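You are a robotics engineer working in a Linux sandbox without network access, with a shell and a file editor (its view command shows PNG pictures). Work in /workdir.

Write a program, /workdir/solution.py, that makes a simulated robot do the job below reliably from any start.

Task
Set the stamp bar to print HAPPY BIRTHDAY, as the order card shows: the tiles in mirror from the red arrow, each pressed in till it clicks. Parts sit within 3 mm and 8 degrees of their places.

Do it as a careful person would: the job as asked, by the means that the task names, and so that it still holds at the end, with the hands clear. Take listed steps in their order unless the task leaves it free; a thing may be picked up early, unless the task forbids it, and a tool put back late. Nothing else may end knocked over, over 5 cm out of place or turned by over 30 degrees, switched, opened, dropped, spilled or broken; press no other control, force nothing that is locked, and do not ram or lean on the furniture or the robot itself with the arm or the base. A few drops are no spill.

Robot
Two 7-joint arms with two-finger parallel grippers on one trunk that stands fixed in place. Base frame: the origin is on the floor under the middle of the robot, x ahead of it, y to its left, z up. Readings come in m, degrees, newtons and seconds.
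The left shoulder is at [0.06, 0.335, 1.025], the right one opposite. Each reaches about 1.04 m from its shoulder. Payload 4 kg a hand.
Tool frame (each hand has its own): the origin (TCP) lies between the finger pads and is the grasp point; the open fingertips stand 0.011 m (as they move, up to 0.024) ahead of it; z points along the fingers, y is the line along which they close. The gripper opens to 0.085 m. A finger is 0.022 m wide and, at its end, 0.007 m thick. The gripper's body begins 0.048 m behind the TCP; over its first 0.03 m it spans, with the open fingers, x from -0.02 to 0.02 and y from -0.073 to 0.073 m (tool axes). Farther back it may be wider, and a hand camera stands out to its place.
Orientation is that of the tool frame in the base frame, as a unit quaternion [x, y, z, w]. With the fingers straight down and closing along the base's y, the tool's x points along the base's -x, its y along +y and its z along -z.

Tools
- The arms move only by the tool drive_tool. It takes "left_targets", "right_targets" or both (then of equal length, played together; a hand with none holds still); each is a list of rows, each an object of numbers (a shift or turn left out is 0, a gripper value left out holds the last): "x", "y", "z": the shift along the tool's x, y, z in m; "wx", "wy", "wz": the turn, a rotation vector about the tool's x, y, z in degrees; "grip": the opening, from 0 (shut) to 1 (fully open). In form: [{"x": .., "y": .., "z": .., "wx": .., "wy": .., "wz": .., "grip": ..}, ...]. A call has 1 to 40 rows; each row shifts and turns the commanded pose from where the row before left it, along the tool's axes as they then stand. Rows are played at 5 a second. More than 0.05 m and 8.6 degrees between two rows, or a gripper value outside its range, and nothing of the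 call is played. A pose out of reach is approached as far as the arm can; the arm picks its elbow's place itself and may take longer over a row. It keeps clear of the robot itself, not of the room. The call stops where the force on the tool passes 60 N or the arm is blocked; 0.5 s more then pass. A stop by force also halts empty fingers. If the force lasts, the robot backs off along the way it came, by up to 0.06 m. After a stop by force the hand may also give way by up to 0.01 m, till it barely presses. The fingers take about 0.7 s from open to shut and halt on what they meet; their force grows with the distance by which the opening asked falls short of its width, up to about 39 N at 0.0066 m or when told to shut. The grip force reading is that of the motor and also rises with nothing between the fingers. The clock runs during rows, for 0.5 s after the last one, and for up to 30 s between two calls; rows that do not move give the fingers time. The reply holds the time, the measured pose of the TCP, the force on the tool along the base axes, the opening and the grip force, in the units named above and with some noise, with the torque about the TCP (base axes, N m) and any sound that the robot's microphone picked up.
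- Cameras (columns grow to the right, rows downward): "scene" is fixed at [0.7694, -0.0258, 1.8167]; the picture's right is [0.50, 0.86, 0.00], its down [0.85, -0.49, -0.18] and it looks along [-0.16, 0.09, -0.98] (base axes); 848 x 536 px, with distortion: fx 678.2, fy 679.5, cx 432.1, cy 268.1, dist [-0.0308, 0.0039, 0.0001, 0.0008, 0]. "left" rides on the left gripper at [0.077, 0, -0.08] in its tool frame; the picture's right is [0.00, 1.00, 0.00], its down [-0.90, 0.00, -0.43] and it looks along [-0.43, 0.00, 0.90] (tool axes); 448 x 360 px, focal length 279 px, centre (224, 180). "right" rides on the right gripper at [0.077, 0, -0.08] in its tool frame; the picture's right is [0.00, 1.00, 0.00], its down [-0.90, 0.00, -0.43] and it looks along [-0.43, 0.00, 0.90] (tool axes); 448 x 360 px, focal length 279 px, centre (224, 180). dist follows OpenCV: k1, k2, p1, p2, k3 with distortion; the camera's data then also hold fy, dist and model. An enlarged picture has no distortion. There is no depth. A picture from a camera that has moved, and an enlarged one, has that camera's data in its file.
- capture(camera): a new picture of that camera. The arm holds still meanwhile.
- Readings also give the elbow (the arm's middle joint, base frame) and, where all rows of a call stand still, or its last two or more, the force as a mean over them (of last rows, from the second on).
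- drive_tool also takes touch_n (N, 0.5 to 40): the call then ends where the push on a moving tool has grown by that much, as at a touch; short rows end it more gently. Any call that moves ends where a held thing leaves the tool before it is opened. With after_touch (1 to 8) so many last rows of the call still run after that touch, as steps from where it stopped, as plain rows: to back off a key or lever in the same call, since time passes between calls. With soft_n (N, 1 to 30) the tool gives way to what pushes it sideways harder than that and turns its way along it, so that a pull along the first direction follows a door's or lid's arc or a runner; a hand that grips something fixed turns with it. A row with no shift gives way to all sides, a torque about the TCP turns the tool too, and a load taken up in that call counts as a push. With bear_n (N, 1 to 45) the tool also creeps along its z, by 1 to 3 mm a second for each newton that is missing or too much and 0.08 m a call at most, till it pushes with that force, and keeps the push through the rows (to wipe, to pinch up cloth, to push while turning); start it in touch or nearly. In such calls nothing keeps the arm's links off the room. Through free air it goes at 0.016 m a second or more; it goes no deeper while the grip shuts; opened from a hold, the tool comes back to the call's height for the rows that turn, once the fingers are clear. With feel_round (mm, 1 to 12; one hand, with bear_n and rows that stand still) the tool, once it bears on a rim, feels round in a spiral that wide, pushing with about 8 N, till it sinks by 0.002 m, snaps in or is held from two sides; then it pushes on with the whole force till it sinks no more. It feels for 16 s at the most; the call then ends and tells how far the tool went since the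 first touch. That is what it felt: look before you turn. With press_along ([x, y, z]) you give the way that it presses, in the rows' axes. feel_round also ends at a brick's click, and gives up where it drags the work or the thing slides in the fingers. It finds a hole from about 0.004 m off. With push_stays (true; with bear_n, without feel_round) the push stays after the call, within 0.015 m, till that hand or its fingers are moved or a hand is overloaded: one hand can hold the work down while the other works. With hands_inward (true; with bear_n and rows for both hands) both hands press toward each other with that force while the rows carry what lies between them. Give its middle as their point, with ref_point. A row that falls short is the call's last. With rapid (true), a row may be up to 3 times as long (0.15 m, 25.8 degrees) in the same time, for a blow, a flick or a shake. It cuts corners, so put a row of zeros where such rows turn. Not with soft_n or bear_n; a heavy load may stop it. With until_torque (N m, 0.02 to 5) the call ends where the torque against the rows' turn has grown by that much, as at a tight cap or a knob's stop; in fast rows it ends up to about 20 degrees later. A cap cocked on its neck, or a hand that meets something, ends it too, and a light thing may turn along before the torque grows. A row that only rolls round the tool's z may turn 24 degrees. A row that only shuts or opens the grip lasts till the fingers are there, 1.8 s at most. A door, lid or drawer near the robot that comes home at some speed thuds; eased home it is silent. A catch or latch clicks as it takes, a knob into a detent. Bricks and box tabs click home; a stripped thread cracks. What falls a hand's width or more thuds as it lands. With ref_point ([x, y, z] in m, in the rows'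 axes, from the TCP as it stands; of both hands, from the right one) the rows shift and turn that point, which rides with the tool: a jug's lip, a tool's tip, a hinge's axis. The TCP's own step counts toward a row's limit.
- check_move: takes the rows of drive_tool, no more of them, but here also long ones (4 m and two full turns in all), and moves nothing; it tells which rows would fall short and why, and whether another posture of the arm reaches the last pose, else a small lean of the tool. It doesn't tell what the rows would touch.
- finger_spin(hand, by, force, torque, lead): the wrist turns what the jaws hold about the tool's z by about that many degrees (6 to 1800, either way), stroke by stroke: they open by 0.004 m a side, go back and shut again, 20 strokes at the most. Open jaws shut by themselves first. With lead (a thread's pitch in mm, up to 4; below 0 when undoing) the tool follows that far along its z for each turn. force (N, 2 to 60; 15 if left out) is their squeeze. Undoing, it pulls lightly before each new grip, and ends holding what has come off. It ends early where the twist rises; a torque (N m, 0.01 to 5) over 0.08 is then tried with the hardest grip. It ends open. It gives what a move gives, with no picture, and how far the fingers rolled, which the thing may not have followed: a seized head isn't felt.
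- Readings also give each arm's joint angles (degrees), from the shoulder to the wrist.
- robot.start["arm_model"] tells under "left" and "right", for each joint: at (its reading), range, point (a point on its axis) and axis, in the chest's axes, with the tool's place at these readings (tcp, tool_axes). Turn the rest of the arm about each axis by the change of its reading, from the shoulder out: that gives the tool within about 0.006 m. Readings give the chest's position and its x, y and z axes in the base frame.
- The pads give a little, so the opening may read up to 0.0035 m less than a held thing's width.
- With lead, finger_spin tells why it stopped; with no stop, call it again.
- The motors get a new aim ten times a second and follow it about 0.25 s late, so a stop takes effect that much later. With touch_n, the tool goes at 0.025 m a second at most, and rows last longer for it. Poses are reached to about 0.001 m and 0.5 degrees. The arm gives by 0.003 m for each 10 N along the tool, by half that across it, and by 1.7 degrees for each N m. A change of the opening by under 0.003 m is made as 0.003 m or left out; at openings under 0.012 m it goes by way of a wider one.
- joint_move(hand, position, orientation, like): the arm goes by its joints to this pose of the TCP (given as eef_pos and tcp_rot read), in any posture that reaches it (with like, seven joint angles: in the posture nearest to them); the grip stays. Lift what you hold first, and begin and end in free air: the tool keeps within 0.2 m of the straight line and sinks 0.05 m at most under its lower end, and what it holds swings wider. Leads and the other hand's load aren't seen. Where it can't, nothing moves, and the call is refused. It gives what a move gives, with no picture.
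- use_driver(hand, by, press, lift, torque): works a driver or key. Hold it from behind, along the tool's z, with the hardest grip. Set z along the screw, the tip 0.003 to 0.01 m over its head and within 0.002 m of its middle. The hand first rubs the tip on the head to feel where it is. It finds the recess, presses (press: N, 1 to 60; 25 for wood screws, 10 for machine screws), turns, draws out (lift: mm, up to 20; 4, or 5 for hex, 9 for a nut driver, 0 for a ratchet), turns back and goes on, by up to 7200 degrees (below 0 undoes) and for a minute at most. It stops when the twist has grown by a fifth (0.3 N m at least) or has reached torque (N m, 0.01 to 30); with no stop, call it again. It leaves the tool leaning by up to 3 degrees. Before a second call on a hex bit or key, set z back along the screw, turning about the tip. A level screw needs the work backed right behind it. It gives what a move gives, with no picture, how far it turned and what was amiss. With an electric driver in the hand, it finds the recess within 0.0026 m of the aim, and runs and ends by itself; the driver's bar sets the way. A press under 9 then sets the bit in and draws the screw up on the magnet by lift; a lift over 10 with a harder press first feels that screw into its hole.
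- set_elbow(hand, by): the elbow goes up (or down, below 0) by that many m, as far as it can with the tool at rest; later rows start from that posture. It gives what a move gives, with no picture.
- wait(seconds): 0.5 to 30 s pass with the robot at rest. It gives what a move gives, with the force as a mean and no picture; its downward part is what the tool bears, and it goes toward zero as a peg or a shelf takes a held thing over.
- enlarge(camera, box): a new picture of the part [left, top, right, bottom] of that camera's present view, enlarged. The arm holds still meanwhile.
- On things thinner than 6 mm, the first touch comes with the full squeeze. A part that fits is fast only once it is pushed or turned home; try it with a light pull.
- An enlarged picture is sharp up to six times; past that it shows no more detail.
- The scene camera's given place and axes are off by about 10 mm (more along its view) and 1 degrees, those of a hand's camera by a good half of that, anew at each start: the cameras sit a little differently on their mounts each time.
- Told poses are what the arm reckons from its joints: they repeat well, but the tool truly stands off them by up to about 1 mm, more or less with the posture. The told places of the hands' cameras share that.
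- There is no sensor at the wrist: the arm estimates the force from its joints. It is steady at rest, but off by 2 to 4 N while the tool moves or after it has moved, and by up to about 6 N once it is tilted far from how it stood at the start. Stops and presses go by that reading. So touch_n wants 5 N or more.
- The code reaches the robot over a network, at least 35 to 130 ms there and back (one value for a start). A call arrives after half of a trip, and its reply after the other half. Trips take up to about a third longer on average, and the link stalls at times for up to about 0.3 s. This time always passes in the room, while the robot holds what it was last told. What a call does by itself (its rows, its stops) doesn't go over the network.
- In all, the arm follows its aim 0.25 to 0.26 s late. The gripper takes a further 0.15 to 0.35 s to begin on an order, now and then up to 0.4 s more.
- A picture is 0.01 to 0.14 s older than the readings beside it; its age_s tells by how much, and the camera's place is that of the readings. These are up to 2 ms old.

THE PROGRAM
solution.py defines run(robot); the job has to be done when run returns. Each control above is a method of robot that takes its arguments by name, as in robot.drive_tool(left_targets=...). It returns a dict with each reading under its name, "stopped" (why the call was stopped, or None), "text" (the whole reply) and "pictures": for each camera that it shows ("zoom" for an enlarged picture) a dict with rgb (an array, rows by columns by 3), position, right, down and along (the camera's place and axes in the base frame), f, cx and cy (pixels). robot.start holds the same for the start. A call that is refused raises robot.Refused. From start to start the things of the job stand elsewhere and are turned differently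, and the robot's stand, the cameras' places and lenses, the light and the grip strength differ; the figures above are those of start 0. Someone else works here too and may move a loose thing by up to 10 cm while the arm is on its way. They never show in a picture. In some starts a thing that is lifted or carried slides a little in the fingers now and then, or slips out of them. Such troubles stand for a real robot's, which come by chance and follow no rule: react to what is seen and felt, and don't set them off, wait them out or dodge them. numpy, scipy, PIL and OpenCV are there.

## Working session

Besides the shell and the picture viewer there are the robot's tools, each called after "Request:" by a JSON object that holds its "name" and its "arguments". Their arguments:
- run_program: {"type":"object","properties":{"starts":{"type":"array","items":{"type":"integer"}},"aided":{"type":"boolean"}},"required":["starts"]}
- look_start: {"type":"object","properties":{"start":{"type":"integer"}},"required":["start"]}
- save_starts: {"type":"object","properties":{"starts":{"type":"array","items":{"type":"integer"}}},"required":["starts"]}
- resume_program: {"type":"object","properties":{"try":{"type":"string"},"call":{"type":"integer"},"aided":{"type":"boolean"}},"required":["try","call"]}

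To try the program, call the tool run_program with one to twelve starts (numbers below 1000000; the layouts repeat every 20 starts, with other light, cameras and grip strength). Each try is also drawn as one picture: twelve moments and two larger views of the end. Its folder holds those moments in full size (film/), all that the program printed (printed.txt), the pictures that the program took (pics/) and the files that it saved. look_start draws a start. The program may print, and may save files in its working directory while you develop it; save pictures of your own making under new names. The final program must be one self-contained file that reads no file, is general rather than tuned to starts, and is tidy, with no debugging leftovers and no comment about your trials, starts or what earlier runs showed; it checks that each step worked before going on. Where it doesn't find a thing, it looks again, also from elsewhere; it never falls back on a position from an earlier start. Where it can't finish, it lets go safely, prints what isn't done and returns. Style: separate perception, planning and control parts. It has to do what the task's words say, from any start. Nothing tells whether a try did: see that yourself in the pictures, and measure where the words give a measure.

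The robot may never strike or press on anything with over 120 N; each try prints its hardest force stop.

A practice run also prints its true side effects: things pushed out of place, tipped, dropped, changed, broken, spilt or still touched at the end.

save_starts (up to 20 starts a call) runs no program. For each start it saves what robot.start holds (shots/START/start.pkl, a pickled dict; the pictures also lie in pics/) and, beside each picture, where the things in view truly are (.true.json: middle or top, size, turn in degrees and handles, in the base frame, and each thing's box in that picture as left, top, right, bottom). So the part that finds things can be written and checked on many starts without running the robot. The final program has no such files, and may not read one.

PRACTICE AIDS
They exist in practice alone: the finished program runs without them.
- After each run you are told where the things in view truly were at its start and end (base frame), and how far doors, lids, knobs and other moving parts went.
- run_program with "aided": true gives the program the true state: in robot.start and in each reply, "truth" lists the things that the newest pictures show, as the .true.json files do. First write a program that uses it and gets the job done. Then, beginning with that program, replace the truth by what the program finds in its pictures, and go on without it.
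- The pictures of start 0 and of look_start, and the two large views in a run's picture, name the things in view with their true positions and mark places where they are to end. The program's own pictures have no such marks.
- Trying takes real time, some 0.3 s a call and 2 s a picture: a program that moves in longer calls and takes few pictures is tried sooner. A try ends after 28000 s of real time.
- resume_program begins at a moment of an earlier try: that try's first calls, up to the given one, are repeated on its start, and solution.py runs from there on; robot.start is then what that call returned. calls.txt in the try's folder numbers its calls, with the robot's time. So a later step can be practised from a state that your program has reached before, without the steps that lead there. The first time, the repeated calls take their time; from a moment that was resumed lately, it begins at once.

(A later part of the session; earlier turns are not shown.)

```bash
cd /workdir && cat src/00_head.py src/30_control.py
```

```text
"""Set the stamp bar to print HAPPY BIRTHDAY.

The hand cameras survey the table and are calibrated on the bar's slots. Each
tile is then found, read, gripped by its ends, lined up over its slot by eye and
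pressed home. A tile that lies on its side, or that the hand cannot take straight
to its slot, is first set down on a free spot and taken again.

Poses are 4x4 matrices in the base frame; lengths are in m and angles in degrees.
"""
import contextlib
import copy
import functools
import itertools
from dataclasses import dataclass, field, replace

import cv2
import numpy as np
from scipy import ndimage
from scipy.linalg import block_diag
from scipy.optimize import least_squares
from scipy.spatial import ConvexHull, cKDTree
from scipy.spatial.transform import Rotation

# =============================================================================
# The parts
# =============================================================================

MM = 0.001
X, Y, Z = np.eye(3)
HEART = "*"
TEXT = "HAPPY" + HEART + "BIRTHDAY"
TABLE_Z = 0.76                                 # nominal; measured from the bar
WORK_AREA = np.array([[0.20, -0.66], [0.93, 0.66]])

# Tile frame: origin in the middle of the face under the letter, z out of that
# face, y toward the letter's top. Boxes are (low corner, high corner).
TILE_BODY = np.array([[-10.0, -13.5, -13.0], [10.0, 13.5, 0.0]]) * MM
TILE_FOOT = np.array([[-7.0, -9.0, -20.0], [7.0, 9.0, -13.0]]) * MM
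TILE_RELIEF = np.array([[-7.4, -10.4, 0.0], [7.4, 10.4, 2.0]]) * MM
TILE_MIDDLE = np.array([0.0, 0.0, -9.0]) * MM
EDGE_RADIUS = 0.7 * MM
STROKE_RADIUS = 1.1 * MM

# Letters as seen on a tile (in mirror): polylines x0, y0, x1, y1, ... in mm.
STEM = [6.25, -9.2, 6.25, 9.2]
GLYPHS = {
    "A": [[-6.25, -9.2, 0, 9.2, 6.25, -9.2], [-4.2, -3.4, 4.2, -3.4]],
    "B": [STEM + [0.3, 9.2, -3.3, 7.8, -4.7, 4.8, -3.3, 1.7, 0.3, 0.4],
          [6.25, 0.4, -0.3, 0.4, -4.3, -1, -5.9, -4.4, -4.3, -7.8, -0.3, -9.2, 6.25, -9.2]],
    "D": [STEM + [1.2, 9.2, -2.3, 8, -5, 4.6, -6, 0, -5, -4.6, -2.3, -8, 1.2, -9.2, 6.25, -9.2]],
    "E": [[-6.25, -9.2] + STEM + [-6.25, 9.2], [6.25, 0, -3.7, 0]],
    "H": [STEM, [-6.25, -9.2, -6.25, 9.2], [-6.25, 0, 6.25, 0]],
    "I": [[0, -9.2, 0, 9.2], [-3.4, 9.2, 3.4, 9.2], [-3.4, -9.2, 3.4, -9.2]],
    "L": [[-6.25, -9.2] + STEM],
    "M": [STEM + [0, -1.8, -6.25, 9.2, -6.25, -9.2]],
    "P": [STEM + [0, 9.2, -3.6, 8.2, -5.7, 5.7, -5.7, 2.6, -3.6, 0.1, 0, -0.9, 6.25, -0.9]],
    "R": [STEM + [0, 9.2, -3.4, 8.2, -5.5, 5.9, -5.5, 3.1, -3.4, 0.8, 0, -0.2, 6.25, -0.2],
          [0, -0.2, -6.25, -9.2]],
    "T": [[0, -9.2, 0, 9.2], [-6.25, 9.2, 6.25, 9.2]],
    "V": [[-6.25, 9.2, 0, -9.2, 6.25, 9.2]],
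    "Y": [[-6.25, 9.2, 0, 0, 6.25, 9.2], [0, 0, 0, -9.2]],
    HEART: [[0, -6.6, -6.1, 1, -6.1, 4.4, -3.4, 6.3, 0, 2.9, 3.4, 6.3, 6.1, 4.4, 6.1, 1, 0, -6.6]],
}
HALF_TURN_ALIKE = "HI"

# Bar frame: origin in the middle of its top, x toward the red arrow, z up. A tile
# that is set right has the same axes.
BAR_BOX = np.array([[-172.5, -23.0, -19.0], [172.5, 23.0, 0.0]]) * MM
SLOT_PITCH = 21.5 * MM
SLOT_X = SLOT_PITCH * ((len(TEXT) - 1) / 2.0 - np.arange(len(TEXT)))
SLOT_MOUTH = np.array([17.4, 21.4]) * MM
ARROW_SPOTS = np.array([[x, y, 0.0] for x in (160.0, 164.0) for y in (-2.0, 2.0)]) * MM
SEATED_Z = 13.0 * MM                           # tile origin over the bar's top, when home

# The hands
HANDS = ("left", "right")
SIDES = (1.0, -1.0)
FULL_OPENING = 0.085
FINGERTIP = 0.0235                             # ahead of the TCP, at a tile's width
LENS_PLACE = np.array([0.077, 0.0, -0.08])     # of a hand's camera, in the tool's frame
PICTURE = np.array([448.0, 360.0])


# =============================================================================
# Geometry
# =============================================================================

def unit(v):
    return v / np.maximum(np.linalg.norm(v, axis=-1, keepdims=True), 1e-12)


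def pose_of(position=(0.0, 0.0, 0.0), axes=np.eye(3)):
    pose = np.eye(4)
    pose[:3, :3] = axes
    pose[:3, 3] = position
    return pose


def rotation(vector):
    """Matrix of a rotation vector in radians."""
    return cv2.Rodrigues(np.asarray(vector, float))[0]


def rotation_vector(axes):
    return Rotation.from_matrix(axes).as_rotvec()


def about(axis, degrees):
    return rotation(np.radians(degrees) * axis)


def inverse(pose):
    return pose_of(-pose[:3, :3].T @ pose[:3, 3], pose[:3, :3].T)


def carry(pose, points):
    """Points given in the frame of a pose, in the frame that the pose is given in."""
    return points @ pose[:3, :3].T + pose[:3, 3]


def shifted(pose, shift):
    return pose_of(pose[:3, 3] + shift, pose[:3, :3])


def nudged(pose, step):
    """The pose after a shift (step[:3]) and a turn (step[3:], radians) along its own axes."""
    return pose @ pose_of(step[:3], rotation(step[3:]))


def angle_between(a, b):
    return np.degrees(np.arccos(np.clip(unit(a) @ unit(b), -1.0, 1.0)))


def gap_between(a, b):
    """Distance and angle from one pose to another."""
    cosine = (np.trace(a[:3, :3].T @ b[:3, :3]) - 1.0) / 2.0
    return np.linalg.norm(a[:3, 3] - b[:3, 3]), np.degrees(np.arccos(np.clip(cosine, -1.0, 1.0)))


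def fingers_down(yaw=0.0, pitch=0.0):
    """Tool axes. At yaw 0 the camera is on the robot's side; pitch turns it to look back."""
    return about(Z, yaw) @ np.diag([-1.0, 1.0, -1.0]) @ about(Y, pitch)


def corners(box):
    return np.array(list(itertools.product(*box.T)))


def grown(box, margin):
    return box + np.array([[-1.0], [1.0]]) * margin


def box_distance(box, points):
    """Signed distance of points to a box."""
    excess = np.maximum(box[0] - points, points - box[1])
    return np.linalg.norm(np.maximum(excess, 0.0), axis=-1) + np.minimum(excess.max(axis=-1), 0.0)


def hidden_by(box, points, eye):
    """Which of the points the box hides from the eye."""
    ray = eye - points
    ray = np.where(np.abs(ray) < 1e-9, 1e-9, ray)
    a, b = (box[0] - points) / ray, (box[1] - points) / ray
    enter, leave = np.minimum(a, b).max(axis=1), np.maximum(a, b).min(axis=1)
    return (enter < leave) & (leave > 0.0) & (enter < 1.0)


# =============================================================================
# Control: the hands
# =============================================================================

SURVEY_Z = 1.10
SQUARE_POSTURE = [0.0, 0.0, 0.0, 90.0, 0.0, 90.0, 0.0]         # joint angles: upper arm upright, forearm level
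SETTLING_ROWS = 2                              # still rows after a move, so that the next picture is true


class Trouble(Exception):
    """A step did not go as planned; place is where things should be looked at again."""

    def __init__(self, message, place=None):
        super().__init__(message)
        self.place = place


def rows_along(start, path):
    """drive_tool's rows for a list of tool poses."""
    rows = []
    for a, b in zip([start, *path], path):
        step = inverse(a) @ b
        values = [*step[:3, 3], *np.degrees(rotation_vector(step[:3, :3]))]
        rows.append(dict(zip(("x", "y", "z", "wx", "wy", "wz"), map(float, values))))
    return rows


class Hand:
    """One arm with its gripper and camera."""

    def __init__(self, robot, name):
        self.robot, self.name, self.side = robot, name, SIDES[HANDS.index(name)]
        self.camera = Camera()
        self.offset = np.zeros(3)              # from the pose as read to the pose as the last picture had it
        self.clicks = 0                        # heard so far
        self.tangled = False                   # whether a way was barred only by the arm's present posture
        self.note(robot.start)
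        first = View(robot.start["pictures"][name], self.camera)
        self.lens, self.focal = pose_of(LENS_PLACE, self.pose[:3, :3].T @ first.told[:3, :3]), first.f

    def note(self, reply):
        def reading(key):
            return reply[f"{self.name}_{key}"]

        self.pose = pose_of(reading("eef_pos") + self.offset, Rotation.from_quat(reading("tcp_rot")).as_matrix())
        self.opening = reading("grip_width")
        self.roll = self.side * reading("joint angles")[6]
        self.clicks += any(word in str(reply.get("heard")) for word in ("snap", "click"))

    def drive(self, rows, **options):
        reply = self.robot.drive_tool(**{f"{self.name}_targets": rows}, **options)
        self.note(reply)
        if reply["stopped"] and "touch_n" not in options:
            self.note(self.robot.wait(seconds=0.5))        # fingers that have lost a tile shut meanwhile
        return reply["stopped"]

    def follow(self, path, opening=None, **options):
        """Goes through the poses, which are a row apart; tells why it was stopped, if it was."""
        while True:
            path = leg(self.pose, path[0]) + path[1:]
            rows = rows_along(self.pose, path[:40])
            if opening is not None:
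                rows[0]["grip"] = float(opening / FULL_OPENING)
            stopped = self.drive(rows, **options)
            if stopped or len(path) <= 40:
                return stopped
            path = path[40:]

    def go(self, path, opening=None):
        """Like follow, where nothing should be in the way."""
        stopped = self.follow(path + path[-1:] * SETTLING_ROWS, opening)
        distance, angle = gap_between(self.pose, path[-1])
        if stopped or distance > 0.015 or angle > 5.0:
            raise Trouble(f"the {self.name} hand did not arrive ({stopped or 'out of reach'})")

    def move(self, *goals, opening=None):
        """Goes straight from goal to goal."""
        self.go([pose for a, b in zip([self.pose, *goals], goals) for pose in leg(a, b)], opening)

    def feel_toward(self, goal, force):
        """Goes slowly toward the goal; tells whether it touched something."""
        return bool(self.follow(leg(self.pose, goal), touch_n=force))

    def press(self):
        """Pushes straight down, ever harder, until something clicks; tells whether it did."""
        heard = self.clicks
        for depth in (0.020, 0.030, 0.044):    # the arm gives, so depth makes force
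            low, eased = shifted(self.pose, -depth * Z), shifted(self.pose, -1.5 * MM * Z)
            if self.follow([low, low, low, eased], touch_n=40.0) or self.clicks > heard:
                break
        return self.clicks > heard

    def can_follow(self, path):
        stride = -(-len(path) // 40)
        rows = rows_along(self.pose, path[::-stride][::-1])
        verdict = self.robot.check_move(**{f"{self.name}_targets": rows})["text"]
        self.tangled |= "fall short" in verdict and "another posture of the arm reaches" in verdict
        return "fall short" not in verdict

    def untangle(self):
        """Turns the shoulder back from the end of its range. At the square pose that leaves the hand in place."""
        orientation = Rotation.from_matrix(self.pose[:3, :3]).as_quat().tolist()
        with contextlib.suppress(self.robot.Refused):
            self.note(self.robot.set_elbow(hand=self.name, by=0.2))
            self.note(self.robot.joint_move(hand=self.name, position=self.pose[:3, 3].tolist(),
                                            orientation=orientation, like=SQUARE_POSTURE))

    def grip(self, opening):
        self.drive([{"grip": float(opening / FULL_OPENING)}])

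    def let_go(self, opening):
        self.grip(opening)
        self.follow(leg(self.pose, backed(self.pose, READY)) + [backed(self.pose, READY)] * SETTLING_ROWS)

    def view(self, box=(0.0, 0.0, *PICTURE)):
        picture = self.robot.enlarge(camera=self.name, box=[float(edge) for edge in box])["pictures"]["zoom"]
        view = View(picture, self.camera)
        seen_at = view.told @ inverse(self.lens)
        self.offset = np.clip(self.offset + seen_at[:3, 3] - self.pose[:3, 3], -1.5 * MM, 1.5 * MM)
        self.pose = seen_at
        fingers = bodies_of_hand(self.opening)[:4]
        view.blockers = [(self.pose, grown(box, rounding + 1.3 * MM)) for _, box, rounding, _ in fingers]
        return view

    def aimed_at(self, point, axes, distance):
        """The tool pose with these axes from which the camera sees the point well above the fingers."""
        sight = axes @ self.lens[:3, :3] @ unit(np.array([0.0, -0.2, 1.0]))
        return pose_of(point - distance * sight - axes @ self.lens[:3, 3], axes)

    def zoom_on(self, point, span):
        """An enlarged view that is about span high at the point."""
        local = carry(inverse(self.pose @ self.lens @ self.camera.mount), point)
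        depth = max(local[2], 0.02)
        half = PICTURE / 2.0 * np.clip(span * self.focal / depth / PICTURE[1], 1.0 / 6.0, 1.0)
        middle = np.clip(PICTURE / 2.0 + self.focal * local[:2] / depth, half, PICTURE - half)
        return self.view([*(middle - half), *(middle + half)])


def rest_pose(side):
    return pose_of([0.33, 0.48 * side, SURVEY_Z], fingers_down(180.0))


def square_pose(side):
    return pose_of(SHOULDER * [1.0, side, 1.0] + [FOREARM, 0.0, UPPER_ARM - WRIST_TO_TCP], fingers_down(180.0))


class Arms:
    """Gets the hands about: both at once high over the table, else one at a time with the other at rest."""

    def __init__(self, robot, table):
        self.robot, self.table = robot, table
        self.hands = [Hand(robot, name) for name in HANDS]
        self.busy = None
        self.wary = 0                          # grows when a way turns out not to be clear

    def move_both(self, goals, unwind=False):
        """Takes both hands straight to their goals, open; unwind brings the wrists to the middle of their range."""
        legs = []
        for hand, goal in zip(self.hands, goals):
            options = [leg(hand.pose, goal, turns) for turns in ((0, -1, 1) if unwind else (0,))]
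            legs.append(min(options, key=lambda path: abs(
                np.unwrap([hand.roll, *posture(hand.side, np.array(path))[3]], period=360.0)[-1])))
        count = max(map(len, legs)) + SETTLING_ROWS
        left, right = (rows_along(hand.pose, path + path[-1:] * (count - len(path)))
                       for hand, path in zip(self.hands, legs))
        left[0]["grip"] = right[0]["grip"] = 1.0
        for k in range(0, count, 40):
            reply = self.robot.drive_tool(left_targets=left[k:k + 40], right_targets=right[k:k + 40])
            for hand in self.hands:
                hand.note(reply)
            if reply["stopped"]:
                raise Trouble(f"the hands were stopped ({reply['stopped']})")

    def rest_both(self, unwind=False):
        self.move_both([rest_pose(side) for side in SIDES], unwind)

    def use(self, side):
        """That hand, with the other one out of its way."""
        if self.busy is not None and self.busy.side != side:
            self.rest()
        self.busy = self.hands[SIDES.index(side)]
        return self.busy

    def rest(self):
        if self.busy is not None:
            self.travel(self.busy, rest_pose(self.busy.side))
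            self.busy = None

    def travel(self, hand, goal, opening=None, held=None, then=(), obstacles=None):
        """Takes the hand to the goal by a clear way. then: poses that it must be able to go on to."""
        obstacles = obstacles or Obstacles(self.table)
        bodies = held.bodies if held else bodies_of_hand(max(hand.opening, opening or 0.0))

        def way_to(goal, then=()):
            ways = routes(hand.side, hand.pose, hand.roll, goal, obstacles, bodies, self.wary)
            return next((way for way in itertools.islice(ways, 8) if hand.can_follow(way + list(then))), None)

        hand.tangled = False
        path = way_to(goal, then)
        if path is None and hand.tangled and (way := way_to(square_pose(hand.side))):
            hand.go(way)
            hand.untangle()
            path = way_to(goal, then)
        if path is None:
            raise Trouble(f"the {hand.name} hand finds no way")
        try:
            hand.go(path, opening)
        except Trouble:
            self.wary += held is None or hand.opening > held.width / 2.0
            raise

    def step_aside(self, hand, point):
        """Moves the hand a little, so that its camera sees the point from elsewhere."""
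        obstacles, bodies = Obstacles(self.table), bodies_of_hand(hand.opening)
        tools = np.array([shifted(hand.pose, 0.08 * about(Z, way) @ X) for way in range(0, 360, 45)])
        sights = np.array([carry(inverse(tool @ hand.lens), point) for tool in tools])
        costs = (strain(hand.side, tools) + 10.0 * ((sights[:, :2] / sights[:, 2:] + [0.0, 0.2]) ** 2).sum(axis=1)
                 + [blindness(tool, point, obstacles) for tool in tools])
        costs[obstacles.room(hand.side, tools, bodies) < TRAVEL_ROOM] = np.inf
        if not np.isfinite(costs.min()):
            raise Trouble(f"the {hand.name} hand has no second place to look from")
        self.travel(hand, tools[costs.argmin()], obstacles=obstacles)

    def look_at(self, hand, points, yaws, distance, held=None):
        """Brings the camera to bear on whichever of the points is the easiest, at one of the yaws."""
        obstacles, bodies = Obstacles(self.table), held.bodies if held else bodies_of_hand(hand.opening)
        leans = [np.eye(3)] + [about(about(Z, way) @ X, lean) for way in range(0, 360, 45) for lean in (15, 30)]
        tools = np.array([hand.aimed_at(point, lean @ fingers_down(yaw), distance)
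                          for point in points for yaw in yaws for lean in leans])
        costs = effort(hand.side, tools) + (tilt_of(tools @ hand.lens) / 40.0) ** 2
        costs += np.abs(posture(hand.side, tools)[3] - hand.roll) / 300.0
        for k in np.argsort(costs)[:40]:
            if np.isfinite(costs[k]) and obstacles.room(hand.side, tools[k], bodies)[0] > TRAVEL_ROOM:
                return self.travel(hand, tools[k], held=held, obstacles=obstacles)
        raise Trouble(f"the {hand.name} hand has no place to look from")
```

```bash
cd /workdir && cat src/40_scout.py
```

```text
# =============================================================================
# The job: finding things
# =============================================================================

STATIONS = [(0.34, 0.40, 10), (0.34, 0.16, 10), (0.52, 0.16, 30),       # x, y and pitch of the left hand
            (0.70, 0.16, 25), (0.70, 0.40, 25), (0.52, 0.40, 30)]
CALIBRATION_LOOKS = [(180, 0.25), (100, 0.23), (270, 0.25), (330, 0.3), (30, 0.3),      # yaw and distance
                     (225, 0.3), (135, 0.3), (80, 0.3), (290, 0.32)]
SECOND_LOOKS = [([-0.06, 0.0, -0.035], 0.0), ([-0.035, 0.055, -0.035], 1.0),    # shift of the tool, and its cost
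                ([-0.035, -0.055, -0.035], 1.0), ([-0.06, 0.0, -0.09], 1.5),
                ([0.0, 0.0, -0.1], 4.0), ([0.03, 0.0, -0.02], 6.0)]


class Scout:
    """Takes the cameras round, and keeps what is known of the table up to date."""

    def __init__(self, arms, table):
        self.arms, self.table = arms, table
        self.outlooks = self.all_outlooks()

    # ---- the first survey

    def survey(self):
        arms, table = self.arms, self.table
        arms.move_both([pose_of([*hand.pose[:2, 3], SURVEY_Z], hand.pose[:3, :3]) for hand in arms.hands])
        arms.rest_both(unwind=True)
        scans = []
        for shift in (0.0, 0.04, -0.02):
            scans += self.scan(shift)
            table.bar = find_bar([view for view, _ in scans if abs(view.eye[1]) < 0.3], table.z - BAR_BOX[0, 2])
            if table.bar is not None:
                break
        else:
            raise Trouble("the stamp bar is nowhere to be seen")
        table.cloud = with_tall_things_filled_in(merge_scans(scans, 0.012), table.z)
        for looks in (3, len(CALIBRATION_LOOKS)):
            bars = [self.calibrate(arms.use(side), [view for view, _ in scans[k::2]], looks) for k, side in enumerate(SIDES)]
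            if np.linalg.norm(bars[0][:2, 3] - bars[1][:2, 3]) < 3 * MM:
                break
        arms.rest()
        table.z = table.bar[2, 3] + BAR_BOX[0, 2] - 0.5 * MM
        table.cloud = with_tall_things_filled_in(merge_scans(scans, 0.005), table.z)
        table.cloud = table.cloud[box_distance(BAR_BOX, carry(inverse(table.bar), table.cloud)) > 14 * MM]
        self.find_tiles(scans)

    def scan(self, shift):
        """Both hands pass over the table; returns their stereo scans, the left hand's and the right's in turn."""
        hands, scans = self.arms.hands, []
        for x, y, pitch in STATIONS:
            triplets = [[] for _ in hands]
            for ahead, aside in ((0.0, 0.05), (0.045 if x < 0.6 else -0.045, 0.0), (0.0, 0.0)):
                self.arms.move_both([pose_of([x + ahead + shift, side * (y + aside + shift), SURVEY_Z],
                                             fingers_down(180.0, pitch)) for side in SIDES])
                for hand, views in zip(hands, triplets):
                    views.append(hand.view())
            scans += [(view, stereo_points(view, partners)) for *partners, view in triplets]
        for k, hand in enumerate(hands):
            hand.camera.learn_cast([view for view, _ in scans[k::2]])
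        self.arms.rest_both()
        return scans

    def calibrate(self, hand, survey_views, looks):
        """Finds how the hand's camera really sits, from so many looks at the bar and a touch on its top."""
        bar, close = self.table.bar, 0
        sightings = [sighting for view in survey_views if (sighting := sight_bar(view, bar))]
        for yaw, distance in CALIBRATION_LOOKS:
            with contextlib.suppress(Trouble):
                self.arms.look_at(hand, carry(bar, SLOT_X[3:11, None] * X), [hand.side * yaw], distance)
                sightings += filter(None, [sight_bar(hand.view(), bar)])
            if sightings:
                sightings = agreeing(hand.camera, sightings, bar)
                bar = fit_mount(hand.camera, sightings, bar)
            if (close := sum(sighting.view not in survey_views for sighting in sightings)) >= looks:
                break
        if close < 2:
            raise Trouble(f"the {hand.name} camera does not see the bar well enough")
        self.table.bar = bar
        top = self.touch_bar(hand, sightings)
        self.table.bar = fit_mount(hand.camera, sightings, bar, top)
        return self.table.bar

    def touch_bar(self, hand, sightings):
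        """A point of the bar's top, felt with the fingertips on its two rails. Adds a close sighting."""
        bar, width, obstacles = self.table.bar, 2.0 * TILE_BODY[1, 1], Obstacles(self.table)
        tools = [bar @ pose_of([x, 0.0, FINGERTIP], fingers_down(yaw)) for x in SLOT_X[2:-2] for yaw in (0.0, 180.0)]
        tool = min(tools, key=lambda tool: effort(hand.side, tool) + np.linalg.norm(tool[:3, 3] - bar[:3, 3])
                   + abs(posture(hand.side, tool)[3] - hand.roll) / 300.0
                   + crowding(hand.side, [backed(tool, 0.025)], width, obstacles))
        self.arms.travel(hand, backed(tool, 0.025), opening=width, then=[tool])
        pose, found, share = fit_bar([hand.view()], bar)
        if share < 0.72 or gap_between(pose, bar)[0] > 6 * MM:
            return None
        sightings += found
        touched = hand.feel_toward(backed(tool, -0.02), 6.0)
        top = carry(hand.pose, FINGERTIP * Z)
        hand.move(backed(tool, READY))
        return top if touched else None

    def find_tiles(self, scans):
        """Goes back to where the scans were taken, for a closer look at each raised pink spot."""
        hands, table, looked = self.arms.hands, self.table, np.zeros((0, 3))
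        for pair in reversed(list(zip(scans[::2], scans[1::2]))):
            spots = [table.unexplained(pink_spots(view, table.z)) for view, _ in pair]
            spots = [np.reshape([spot for spot in own if not table.shows_flat(spot)], (-1, 3)) for own in spots]
            spots = [own[(np.linalg.norm(own[:, None] - looked, axis=2) < 0.03).sum(axis=1) < 2] for own in spots]
            if any(map(len, spots)):
                self.arms.move_both([view.told @ inverse(hand.lens) for hand, (view, _) in zip(hands, pair)])
                for hand, own in zip(hands, spots):
                    for place, _, tiles in self.read_spots(hand, own):
                        looked = np.vstack([looked, place])
                        for tile in tiles:
                            if table.tile_at(tile.middle) or not table.shows_flat(tile.middle):
                                table.note_tile(tile)
        self.arms.rest_both()

    # ---- looking again

    def read_spots(self, hand, spots):
        """Enlarges the spots one by one: (place, view, the tiles in it that are news)."""
        table, left = self.table, self.table.unexplained(spots)
        while len(left):
            place = left[np.linalg.norm(left - left[0], axis=1) < 0.03].mean(axis=0)
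            view = hand.zoom_on(place, 0.10)
            yield place, view, [tile for tile in tiles_in(view, table.z) if table.is_news(tile)]
            left = table.unexplained(left[1:][np.linalg.norm(left[1:] - place, axis=1) > 0.025])

    def look_over(self, place, yaws, distance=0.27):
        """Notes the tiles round a place, as seen at one of the yaws (of the left hand; the right's in mirror).

        The card's print can pass for tiles in one view, so what is new has to show in a second view too.
        """
        table, busy = self.table, self.arms.busy
        place = np.append(place[:2], table.z + 0.015)
        hand = self.arms.use(busy.side if busy and busy.side * place[1] > -0.1 else np.copysign(1.0, place[1]))
        self.arms.look_at(hand, [place], [hand.side * yaw for yaw in yaws], distance)
        spots = np.vstack([place, pink_spots(hand.view(), table.z)])
        news = [entry for entry in self.read_spots(hand, spots[np.linalg.norm(spots - place, axis=1) < 0.17]) if entry[2]]
        if news:
            self.arms.step_aside(hand, np.mean([spot for spot, _, _ in news], axis=0))
        for _, view, guesses in news:
            if guesses := [tile for tile in guesses if table.is_news(tile)]:
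                second = hand.zoom_on(np.mean([tile.middle for tile in guesses], axis=0), 0.10)
                for tile in triangulated([view, second], guesses, table.z):
                    table.note_tile(tile)

    def all_outlooks(self):
        """Places all over the table with the yaws to look at them from, round after round."""
        for yaws in itertools.cycle([(0, 20, 340), (100, 80), (270, 250), (180, 200)]):
            for k, y in enumerate((0.48, 0.28, 0.09, -0.09, -0.28, -0.48)):
                for x in (0.38, 0.58, 0.78)[::(-1) ** k]:
                    yield np.array([x, y]), yaws

    def search(self, found, places, looks):
        """Looks round the places from all sides, then further afield, until found() or for so many looks."""
        nearby = [(place, yaws) for place in places for yaws in ((180, 160, 200), (0, 30, 330), (90, 110), (270, 250))]
        for place, yaws in itertools.islice(itertools.chain(nearby, self.outlooks), looks):
            try:
                self.look_over(place, yaws)
            except Trouble:
                continue
            if found():
                return True
        return False

    def examine(self, hand, tile, grasp):
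        """Looks at the tile from two sides, ending ready to take it; returns it as it is now known."""
        table, obstacles = self.table, Obstacles(self.table)
        ready = backed(tile.pose @ grasp.tool, READY)
        asides = [(ready @ pose_of(shift), cost) for shift, cost in SECOND_LOOKS]
        aside, _ = min(asides, key=lambda entry: entry[1] + strain(hand.side, entry[0])
                       + crowding(hand.side, [entry[0]], grasp.opening, obstacles)
                       + blindness(entry[0], tile.middle, obstacles))
        self.arms.travel(hand, aside, grasp.opening, obstacles=obstacles)
        first = hand.zoom_on(tile.middle, 0.095)
        guesses = tiles_in(first, table.z)
        self.arms.travel(hand, ready, then=[tile.pose @ grasp.tool], obstacles=obstacles)
        second = hand.zoom_on(tile.middle, 0.085)
        found = triangulated([first, second], guesses, table.z)
        if not any(np.linalg.norm(t.middle - tile.middle) < 0.016 for t in found):
            found = triangulated([first, second], found + [tile] + tiles_in(second, table.z), table.z)
        table.forget(tile)
        for other in found:
            table.note_tile(other)
        seen = table.tile_at(tile.middle)
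        if seen is None:
            table.phantoms.append(tile)
            raise Trouble("the tile is not where it was", tile.middle)
        return seen

    def follow_bar(self, view, confirm=False):
        """Corrects the bar's pose by a close view; tells whether the bar is about where it was."""
        table = self.table
        for along in (0.0, -5 * MM, 5 * MM):
            pose, found, share = fit_bar([view], table.bar @ pose_of(along * X), table.filled, slack=LEVEL_SLACK)
            if share > 0.72 and (not confirm or bar_confirmed(view, pose, table.filled, found)):
                table.bar = pose
                return True
        return False

    def find_bar_again(self, hand, held=None):
        """Finds the bar after it has been moved."""
        table = self.table
        for yaw in (180, 100, 270, 20):
            try:
                self.arms.look_at(hand, carry(table.bar, SLOT_X[3:8, None] * X), [hand.side * yaw], 0.33, held)
            except Trouble:
                continue
            wide = hand.view()
            if held:
                wide.hide_tile(hand.pose @ inverse(held.tool))
            bar = self.bar_by_letters(hand, wide) if table.filled else find_bar([wide], table.bar[2, 3])
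            if bar is not None:
                table.bar = bar
                table.tiles = [t for t in table.tiles if not any(table.sits_in(t, slot) for slot in table.filled)]
                return
        raise Trouble("the stamp bar is not where it was")

    def bar_by_letters(self, hand, wide):
        table = self.table
        spots, first = pink_spots(wide, table.z + 0.014), table.seat(min(table.filled))[:3, 3]
        spots = spots[np.argsort(np.linalg.norm(spots - first, axis=1))]
        for _ in range(8):
            if not len(spots):
                break
            close = hand.zoom_on(spots[0], 0.11)
            bar = bar_from_tiles(wide, close, tiles_in(close, table.z + 0.012), table.filled, table.bar[2, 3])
            if bar is not None:
                return bar
            spots = spots[np.linalg.norm(spots - spots[0], axis=1) > 0.035]
        return None

    def proofread(self):
        """For each filled slot, how far its tile stands over its seat; None where the right letter is not seen."""
        table, heights = self.table, dict.fromkeys(self.table.filled)
        for yaws in ((180, 160, 200), (90, 270), (0, 30, 330)):
            for group in np.array_split(np.arange(len(TEXT)), 2):
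                slots = [slot for slot in group if slot in heights and heights[slot] is None]
                if slots:
                    heights.update(self.read_slots(slots, yaws))
        return heights

    def read_slots(self, slots, yaws):
        table, heights = self.table, {}
        middle = np.mean([table.seat(slot)[:3, 3] for slot in slots], axis=0)
        hand = self.arms.busy or self.arms.use(np.copysign(1.0, middle[1]))
        try:
            self.arms.look_at(hand, [middle], [hand.side * yaw for yaw in yaws], 0.2)
            if not self.follow_bar(hand.view(), confirm=True):
                self.find_bar_again(hand)
                return heights
        except Trouble:
            return heights
        for some in np.array_split(slots, -(-len(slots) // 4)):
            view = hand.zoom_on(np.mean([table.seat(slot)[:3, 3] for slot in some], axis=0), 0.11)
            self.follow_bar(view)
            heights.update({int(slot): height_in_slot(view, table.seat(slot), TEXT[slot]) for slot in some})
        return heights
```

```bash
cd /workdir && cat src/41_setter.py
```

```text
# =============================================================================
# The job: setting the tiles
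# =============================================================================

OVER_SLOT = 0.024                              # from here a tile's foot clears the tiles already set
THROUGH_MOUTH = 4.2 * MM                       # a tile that is lower than this over its seat has entered the slot
PROUD = 1.2 * MM                               # one that is higher than this has not clicked
AIMS = np.array([0.0, -1.2, 1.2, 0.0, -2.4, 2.4]) * MM      # along the bar, for one try after another
TRIES_PER_SLOT, ROUNDS = 7, 4


class Setter:
    """Takes each tile to its slot and presses it home."""

    def __init__(self, robot):
        self.table = Table()
        self.arms = Arms(robot, self.table)
        self.scout = Scout(self.arms, self.table)
        self.tile = self.held = None           # the tile in the busy hand, and how it is held
        self.barred = []                       # (side, tool pose) where a hand has failed
        self.stops = {}                        # by slot, where its tile has been set down on the way
        self.lost_at = []                      # places where a tile went missing and has not turned up

    # ---- the whole line

    def set_line(self):
        self.scout.survey()
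        for round_ in range(ROUNDS):
            for slot in range(len(TEXT)):
                self.fill(slot, looks=18 if round_ == 0 else 36)
            self.attempt("reading the line over", self.check_line)
            self.table.phantoms.clear()
            if not self.missing():
                return

    def missing(self):
        return [slot for slot in range(len(TEXT)) if slot not in self.table.filled]

    def fill(self, slot, looks):
        """Works on one slot until it is filled or there is nothing more to try; looks limits a search."""
        for _ in range(TRIES_PER_SLOT):
            name = f"slot {slot + 1} ({TEXT[slot]})"
            if slot in self.table.filled or self.attempt(name, self.advance, slot, looks) is False:
                return

    def attempt(self, name, step, *arguments):
        """The result of a step; if it fails, None, once things are in order again."""
        try:
            return step(*arguments)
        except Exception as trouble:
            print(f"{name}: {trouble}")
            if step != self.recover:
                self.attempt("putting things in order", self.recover, getattr(trouble, "place", None))
        return None

    def check_line(self):
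        """Reads the set line over; a slot whose tile is missing or stands proud is to be done again."""
        for slot, height in self.scout.proofread().items():
            if height is None or height > PROUD:
                print(f"slot {slot + 1} ({TEXT[slot]}) does not look right")
                self.table.filled.discard(slot)
                self.table.note_tile(Tile(self.table.seat(slot), TEXT[slot], 1.2))

    def advance(self, slot, looks):
        """Brings a tile for the slot one step on; False if there is none to go for."""
        table, letter = self.table, TEXT[slot]
        if self.held is not None:
            raise Trouble("a tile is still in hand")

        def candidates():
            return [tile for tile in table.tiles if tile.letter == letter] or table.doubtful_tiles()

        if not candidates() and not self.scout.search(candidates, self.lost_at[::-1], looks + 4 * len(self.lost_at)):
            return False
        tiles = candidates()
        plans = ((plan, tile) for tile in tiles if (plan := self.plan(tile, slot)))
        plan, tile = min(plans if tiles[0].letter == letter else itertools.islice(plans, 1), default=(None, None),
                         key=lambda entry: entry[0].cost - 100.0 * table.sits_in(entry[1], slot))
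        if plan is None:
            return False
        with self.barring(plan.side, tile.pose @ plan.grasp.tool):
            tile = self.scout.examine(self.arms.use(plan.side), tile, plan.grasp)
        if table.sits_in(tile, slot):
            self.press_home(self.arms.busy, tile, slot)
        elif tile.letter in (letter, None) and (plan := self.plan(tile, slot, stay=1.5)):
            with self.barring(plan.side, tile.pose @ plan.grasp.tool):
                self.pick_up(self.arms.use(plan.side), tile, plan.grasp)
            self.deliver(self.arms.busy, plan.goal, slot if tile.letter else None)
        return True

    def plan(self, tile, slot, stay=0.4):
        """stay is what it is worth to go on with the hand that is busy."""
        planner = self.planner(tile, slot if tile.letter == TEXT[slot] else None)
        return planner.plan({hand.side: (hand.pose, stay * (hand is not self.arms.busy)) for hand in self.arms.hands})

    def planner(self, tile, slot):
        return Planner(self.table, tile, slot, self.barred, self.stops.get(slot, [])[-4:])

    @contextlib.contextmanager
    def barring(self, side, tool):
        """If the step fails, later plans keep away from that pose."""
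        try:
            yield
        except Trouble:
            self.barred.append((side, tool))
            raise

    # ---- taking a tile

    def pick_up(self, hand, tile, grasp):
        tool = tile.pose @ grasp.tool
        distance, angle = gap_between(hand.pose, backed(tool, READY))
        if distance > 0.02 or angle > 15.0:
            self.arms.travel(hand, backed(tool, READY), grasp.opening, then=[tool])
            view = hand.zoom_on(tile.middle, 0.085)
            seen = settle_tile([view], tile.pose, tile.letter, slack=(0.5 * MM,) * 3 + (0.01,) * 3)
            if seen is None or np.linalg.norm(seen.middle - tile.middle) > 4 * MM:
                self.table.forget(tile)
                raise Trouble("the tile is not where it was", tile.middle)
            tile.pose, tool = seen.pose, shifted(tool, seen.middle - tile.middle)
        hand.move(backed(tool, 0.6 * READY), opening=grasp.opening)
        touched = hand.feel_toward(tool, 10.0)
        self.table.forget(tile)
        arrived = gap_between(hand.pose, tool)[0] < (3 * MM if touched else 5 * MM)
        if arrived:
            hand.grip(0.0)
        least = grasp.width - 2.5 * MM if grasp.square else TILE_BODY[1, 0]
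        if not arrived or not least < hand.opening < grasp.width + 2.5 * MM:
            what = f"shut to {hand.opening / MM:.1f} mm" if arrived else "met something on their way down"
            hand.let_go(max(grasp.opening, hand.opening + 4 * MM * arrived))
            raise Trouble(f"the fingers {what}", tile.middle)
        tool = inverse(tile.pose) @ hand.pose
        self.tile, self.held = tile, replace(grasp, tool=centred(tool) if grasp.square else tool)
        hand.follow(list(approach(hand.pose)[3:]))
        self.check_hold(hand)

    def check_hold(self, hand):
        if hand.opening < TILE_BODY[1, 0]:
            raise Trouble("the tile has left the fingers")

    def look_in_hand(self, hand):
        """Corrects how the tile is held by a look at it; tells whether it has slid much."""
        self.check_hold(hand)
        if not self.held.square:
            return False
        view = hand.zoom_on(carry(hand.pose @ inverse(self.held.tool), TILE_MIDDLE), 0.06)
        seen = grasp_seen(view, hand.pose, self.held.tool, self.tile.letter)
        if seen is None:
            return False
        distance, angle = gap_between(inverse(seen), inverse(self.held.tool))
        self.held = replace(self.held, tool=seen)
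        return distance > 1.5 * MM or angle > 5.0

    def look_at_slot(self, hand, slot, confirm):
        view = hand.zoom_on(carry(self.table.seat(slot), -SEATED_Z * Z) + 0.02 * hand.pose[:3, 0], 0.13)
        view.hide_tile(hand.pose @ inverse(self.held.tool))
        return self.scout.follow_bar(view, confirm)

    # ---- putting it in its place

    def deliver(self, hand, goal, slot):
        """Takes the held tile to the goal, or to the best one that is left if that will not do."""
        bar_is_sure = False
        for _ in range(7):
            if goal is None:
                plan = self.planner(self.tile, slot).plan_held(hand.side, self.held)
                if plan is None:
                    break
                goal = plan.goal
            if self.hover_over(hand, goal):
                if goal.slot is None:
                    if self.put_down(hand, goal):
                        self.stops.setdefault(slot, []).append(goal.pose[:3, 3])
                        return
                elif not self.look_at_slot(hand, goal.slot, confirm=not bar_is_sure):
                    self.scout.find_bar_again(hand, self.held)
                    bar_is_sure = True
                elif self.seat(hand, goal):
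                    return
            goal = None
        raise Trouble("there is no place for the tile in hand")

    def hover_over(self, hand, goal):
        """Carries the tile to just over the goal; tells whether it got there, held as before."""
        tool = goal.place(self.table) @ self.held.tool
        try:
            self.arms.travel(hand, hovering(tool, goal.slot is not None), held=self.held, then=[tool])
        except Trouble:
            self.check_hold(hand)
            self.barred.append((hand.side, tool))
            return False
        return not self.look_in_hand(hand)

    def seat(self, hand, goal):
        """Works the tile into its slot, presses it and lets go; False if it has slid in the fingers first."""
        table, slot, heard = self.table, goal.slot, hand.clicks
        for aim in AIMS:
            hand.move(shifted(goal.place(table) @ self.held.tool, OVER_SLOT * Z))
            if self.look_in_hand(hand):
                return False
            self.look_at_slot(hand, slot, confirm=False)
            tool = shifted(goal.place(table) @ self.held.tool, aim * table.bar[:3, 0])
            hand.follow(wriggle(tool), touch_n=13.0)
            self.check_hold(hand)
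            if hand.clicks == heard and hand.pose[2, 3] - tool[2, 3] < THROUGH_MOUTH:
                hand.press()
            if hand.clicks > heard or hand.pose[2, 3] - tool[2, 3] < 3.0 * MM:
                break
            hand.follow([shifted(hand.pose, 0.016 * Z)])
        else:
            self.barred.append((hand.side, tool))
            raise Trouble("the tile does not go into its slot")
        tile = self.release(hand)
        if hand.clicks > heard:
            table.filled.add(slot)
            self.scout.follow_bar(hand.zoom_on(tile.middle + 0.015 * hand.pose[:3, 0], 0.10))
        else:
            table.note_tile(tile)
        return True

    def put_down(self, hand, goal):
        """Lets go of the tile once it is felt to stand on the table; tells whether it did."""
        tool = goal.pose @ self.held.tool
        hand.move(shifted(tool, 0.01 * Z))
        touched = hand.feel_toward(shifted(tool, -8 * MM * Z), 6.0)
        self.check_hold(hand)
        if not touched or hand.pose[2, 3] - tool[2, 3] > 6 * MM:
            self.table.bad_spots.append(goal.pose[:3, 3])
            hand.follow([shifted(hand.pose, HOVER * Z)])
            return False
        self.table.note_tile(self.release(hand))
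        return True

    def release(self, hand):
        """Lets go of the held tile and backs off; returns the tile as it was left."""
        tile = Tile(hand.pose @ inverse(self.held.tool), self.tile.letter, self.tile.quality, checked=True)
        opening, self.tile, self.held = self.held.opening, None, None
        hand.let_go(opening)
        return tile

    def press_home(self, hand, tile, slot):
        """Presses a tile that stands in its slot with the shut fingers."""
        table, obstacles = self.table, Obstacles(self.table, without=tile, with_bar=False)
        tools = [table.seat(slot) @ pose_of((FINGERTIP + 4 * MM) * Z, fingers_down(yaw)) for yaw in range(0, 360, 90)]
        tool = min(tools, key=lambda tool: effort(hand.side, tool) + gap_between(tool, hand.pose)[1] / 300.0
                   + crowding(hand.side, [tool], 0.0, obstacles))
        self.arms.travel(hand, backed(tool, 0.015), opening=0.0, then=[tool])
        hand.feel_toward(backed(tool, -5 * MM), 6.0)
        clicked = hand.press()
        hand.move(backed(tool, 0.02), opening=0.0)
        hand.grip(0.04)
        height = height_in_slot(hand.zoom_on(tile.middle, 0.085), table.seat(slot), TEXT[slot])
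        if not clicked and (height is None or height > 1.5 * PROUD):
            raise Trouble("the tile does not click")
        table.forget(tile)
        table.filled.add(slot)

    # ---- when something has gone wrong

    def recover(self, place):
        """Leaves the hand empty and finds out how things lie now."""
        hand = self.arms.busy
        if self.held is not None:
            place = self.empty_hand(hand)
        if place is not None:
            count = len(self.table.tiles)
            if not self.scout.search(lambda: len(self.table.tiles) > count, [place], 2):
                self.lost_at.append(place)

    def empty_hand(self, hand):
        """Sets the held tile down; returns where to look for it if it may not be where it was meant to go."""
        if hand.opening > TILE_BODY[1, 0]:
            try:
                return self.deliver(hand, None, None)
            except Trouble as trouble:
                print(f"setting the tile aside: {trouble}")
        if hand.opening > TILE_BODY[1, 0]:
            hand.feel_toward(shifted(hand.pose, (self.table.z + 0.02 - hand.pose[2, 3]) * Z), 6.0)
        return self.release(hand).middle

    def stand_clear(self):
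        if self.held is not None:
            self.empty_hand(self.arms.busy)
        self.arms.rest()


def run(robot):
    setter = Setter(robot)
    for step in (setter.set_line, setter.stand_clear):
        try:
            step()
        except Exception as trouble:
            print(f"Gave up: {trouble}")
    missing = ", ".join(f"{TEXT[slot]} in slot {slot + 1}" for slot in setter.missing())
    print(f"Not done: {missing}" if missing else "The bar is set: every tile has been pressed home.")
```

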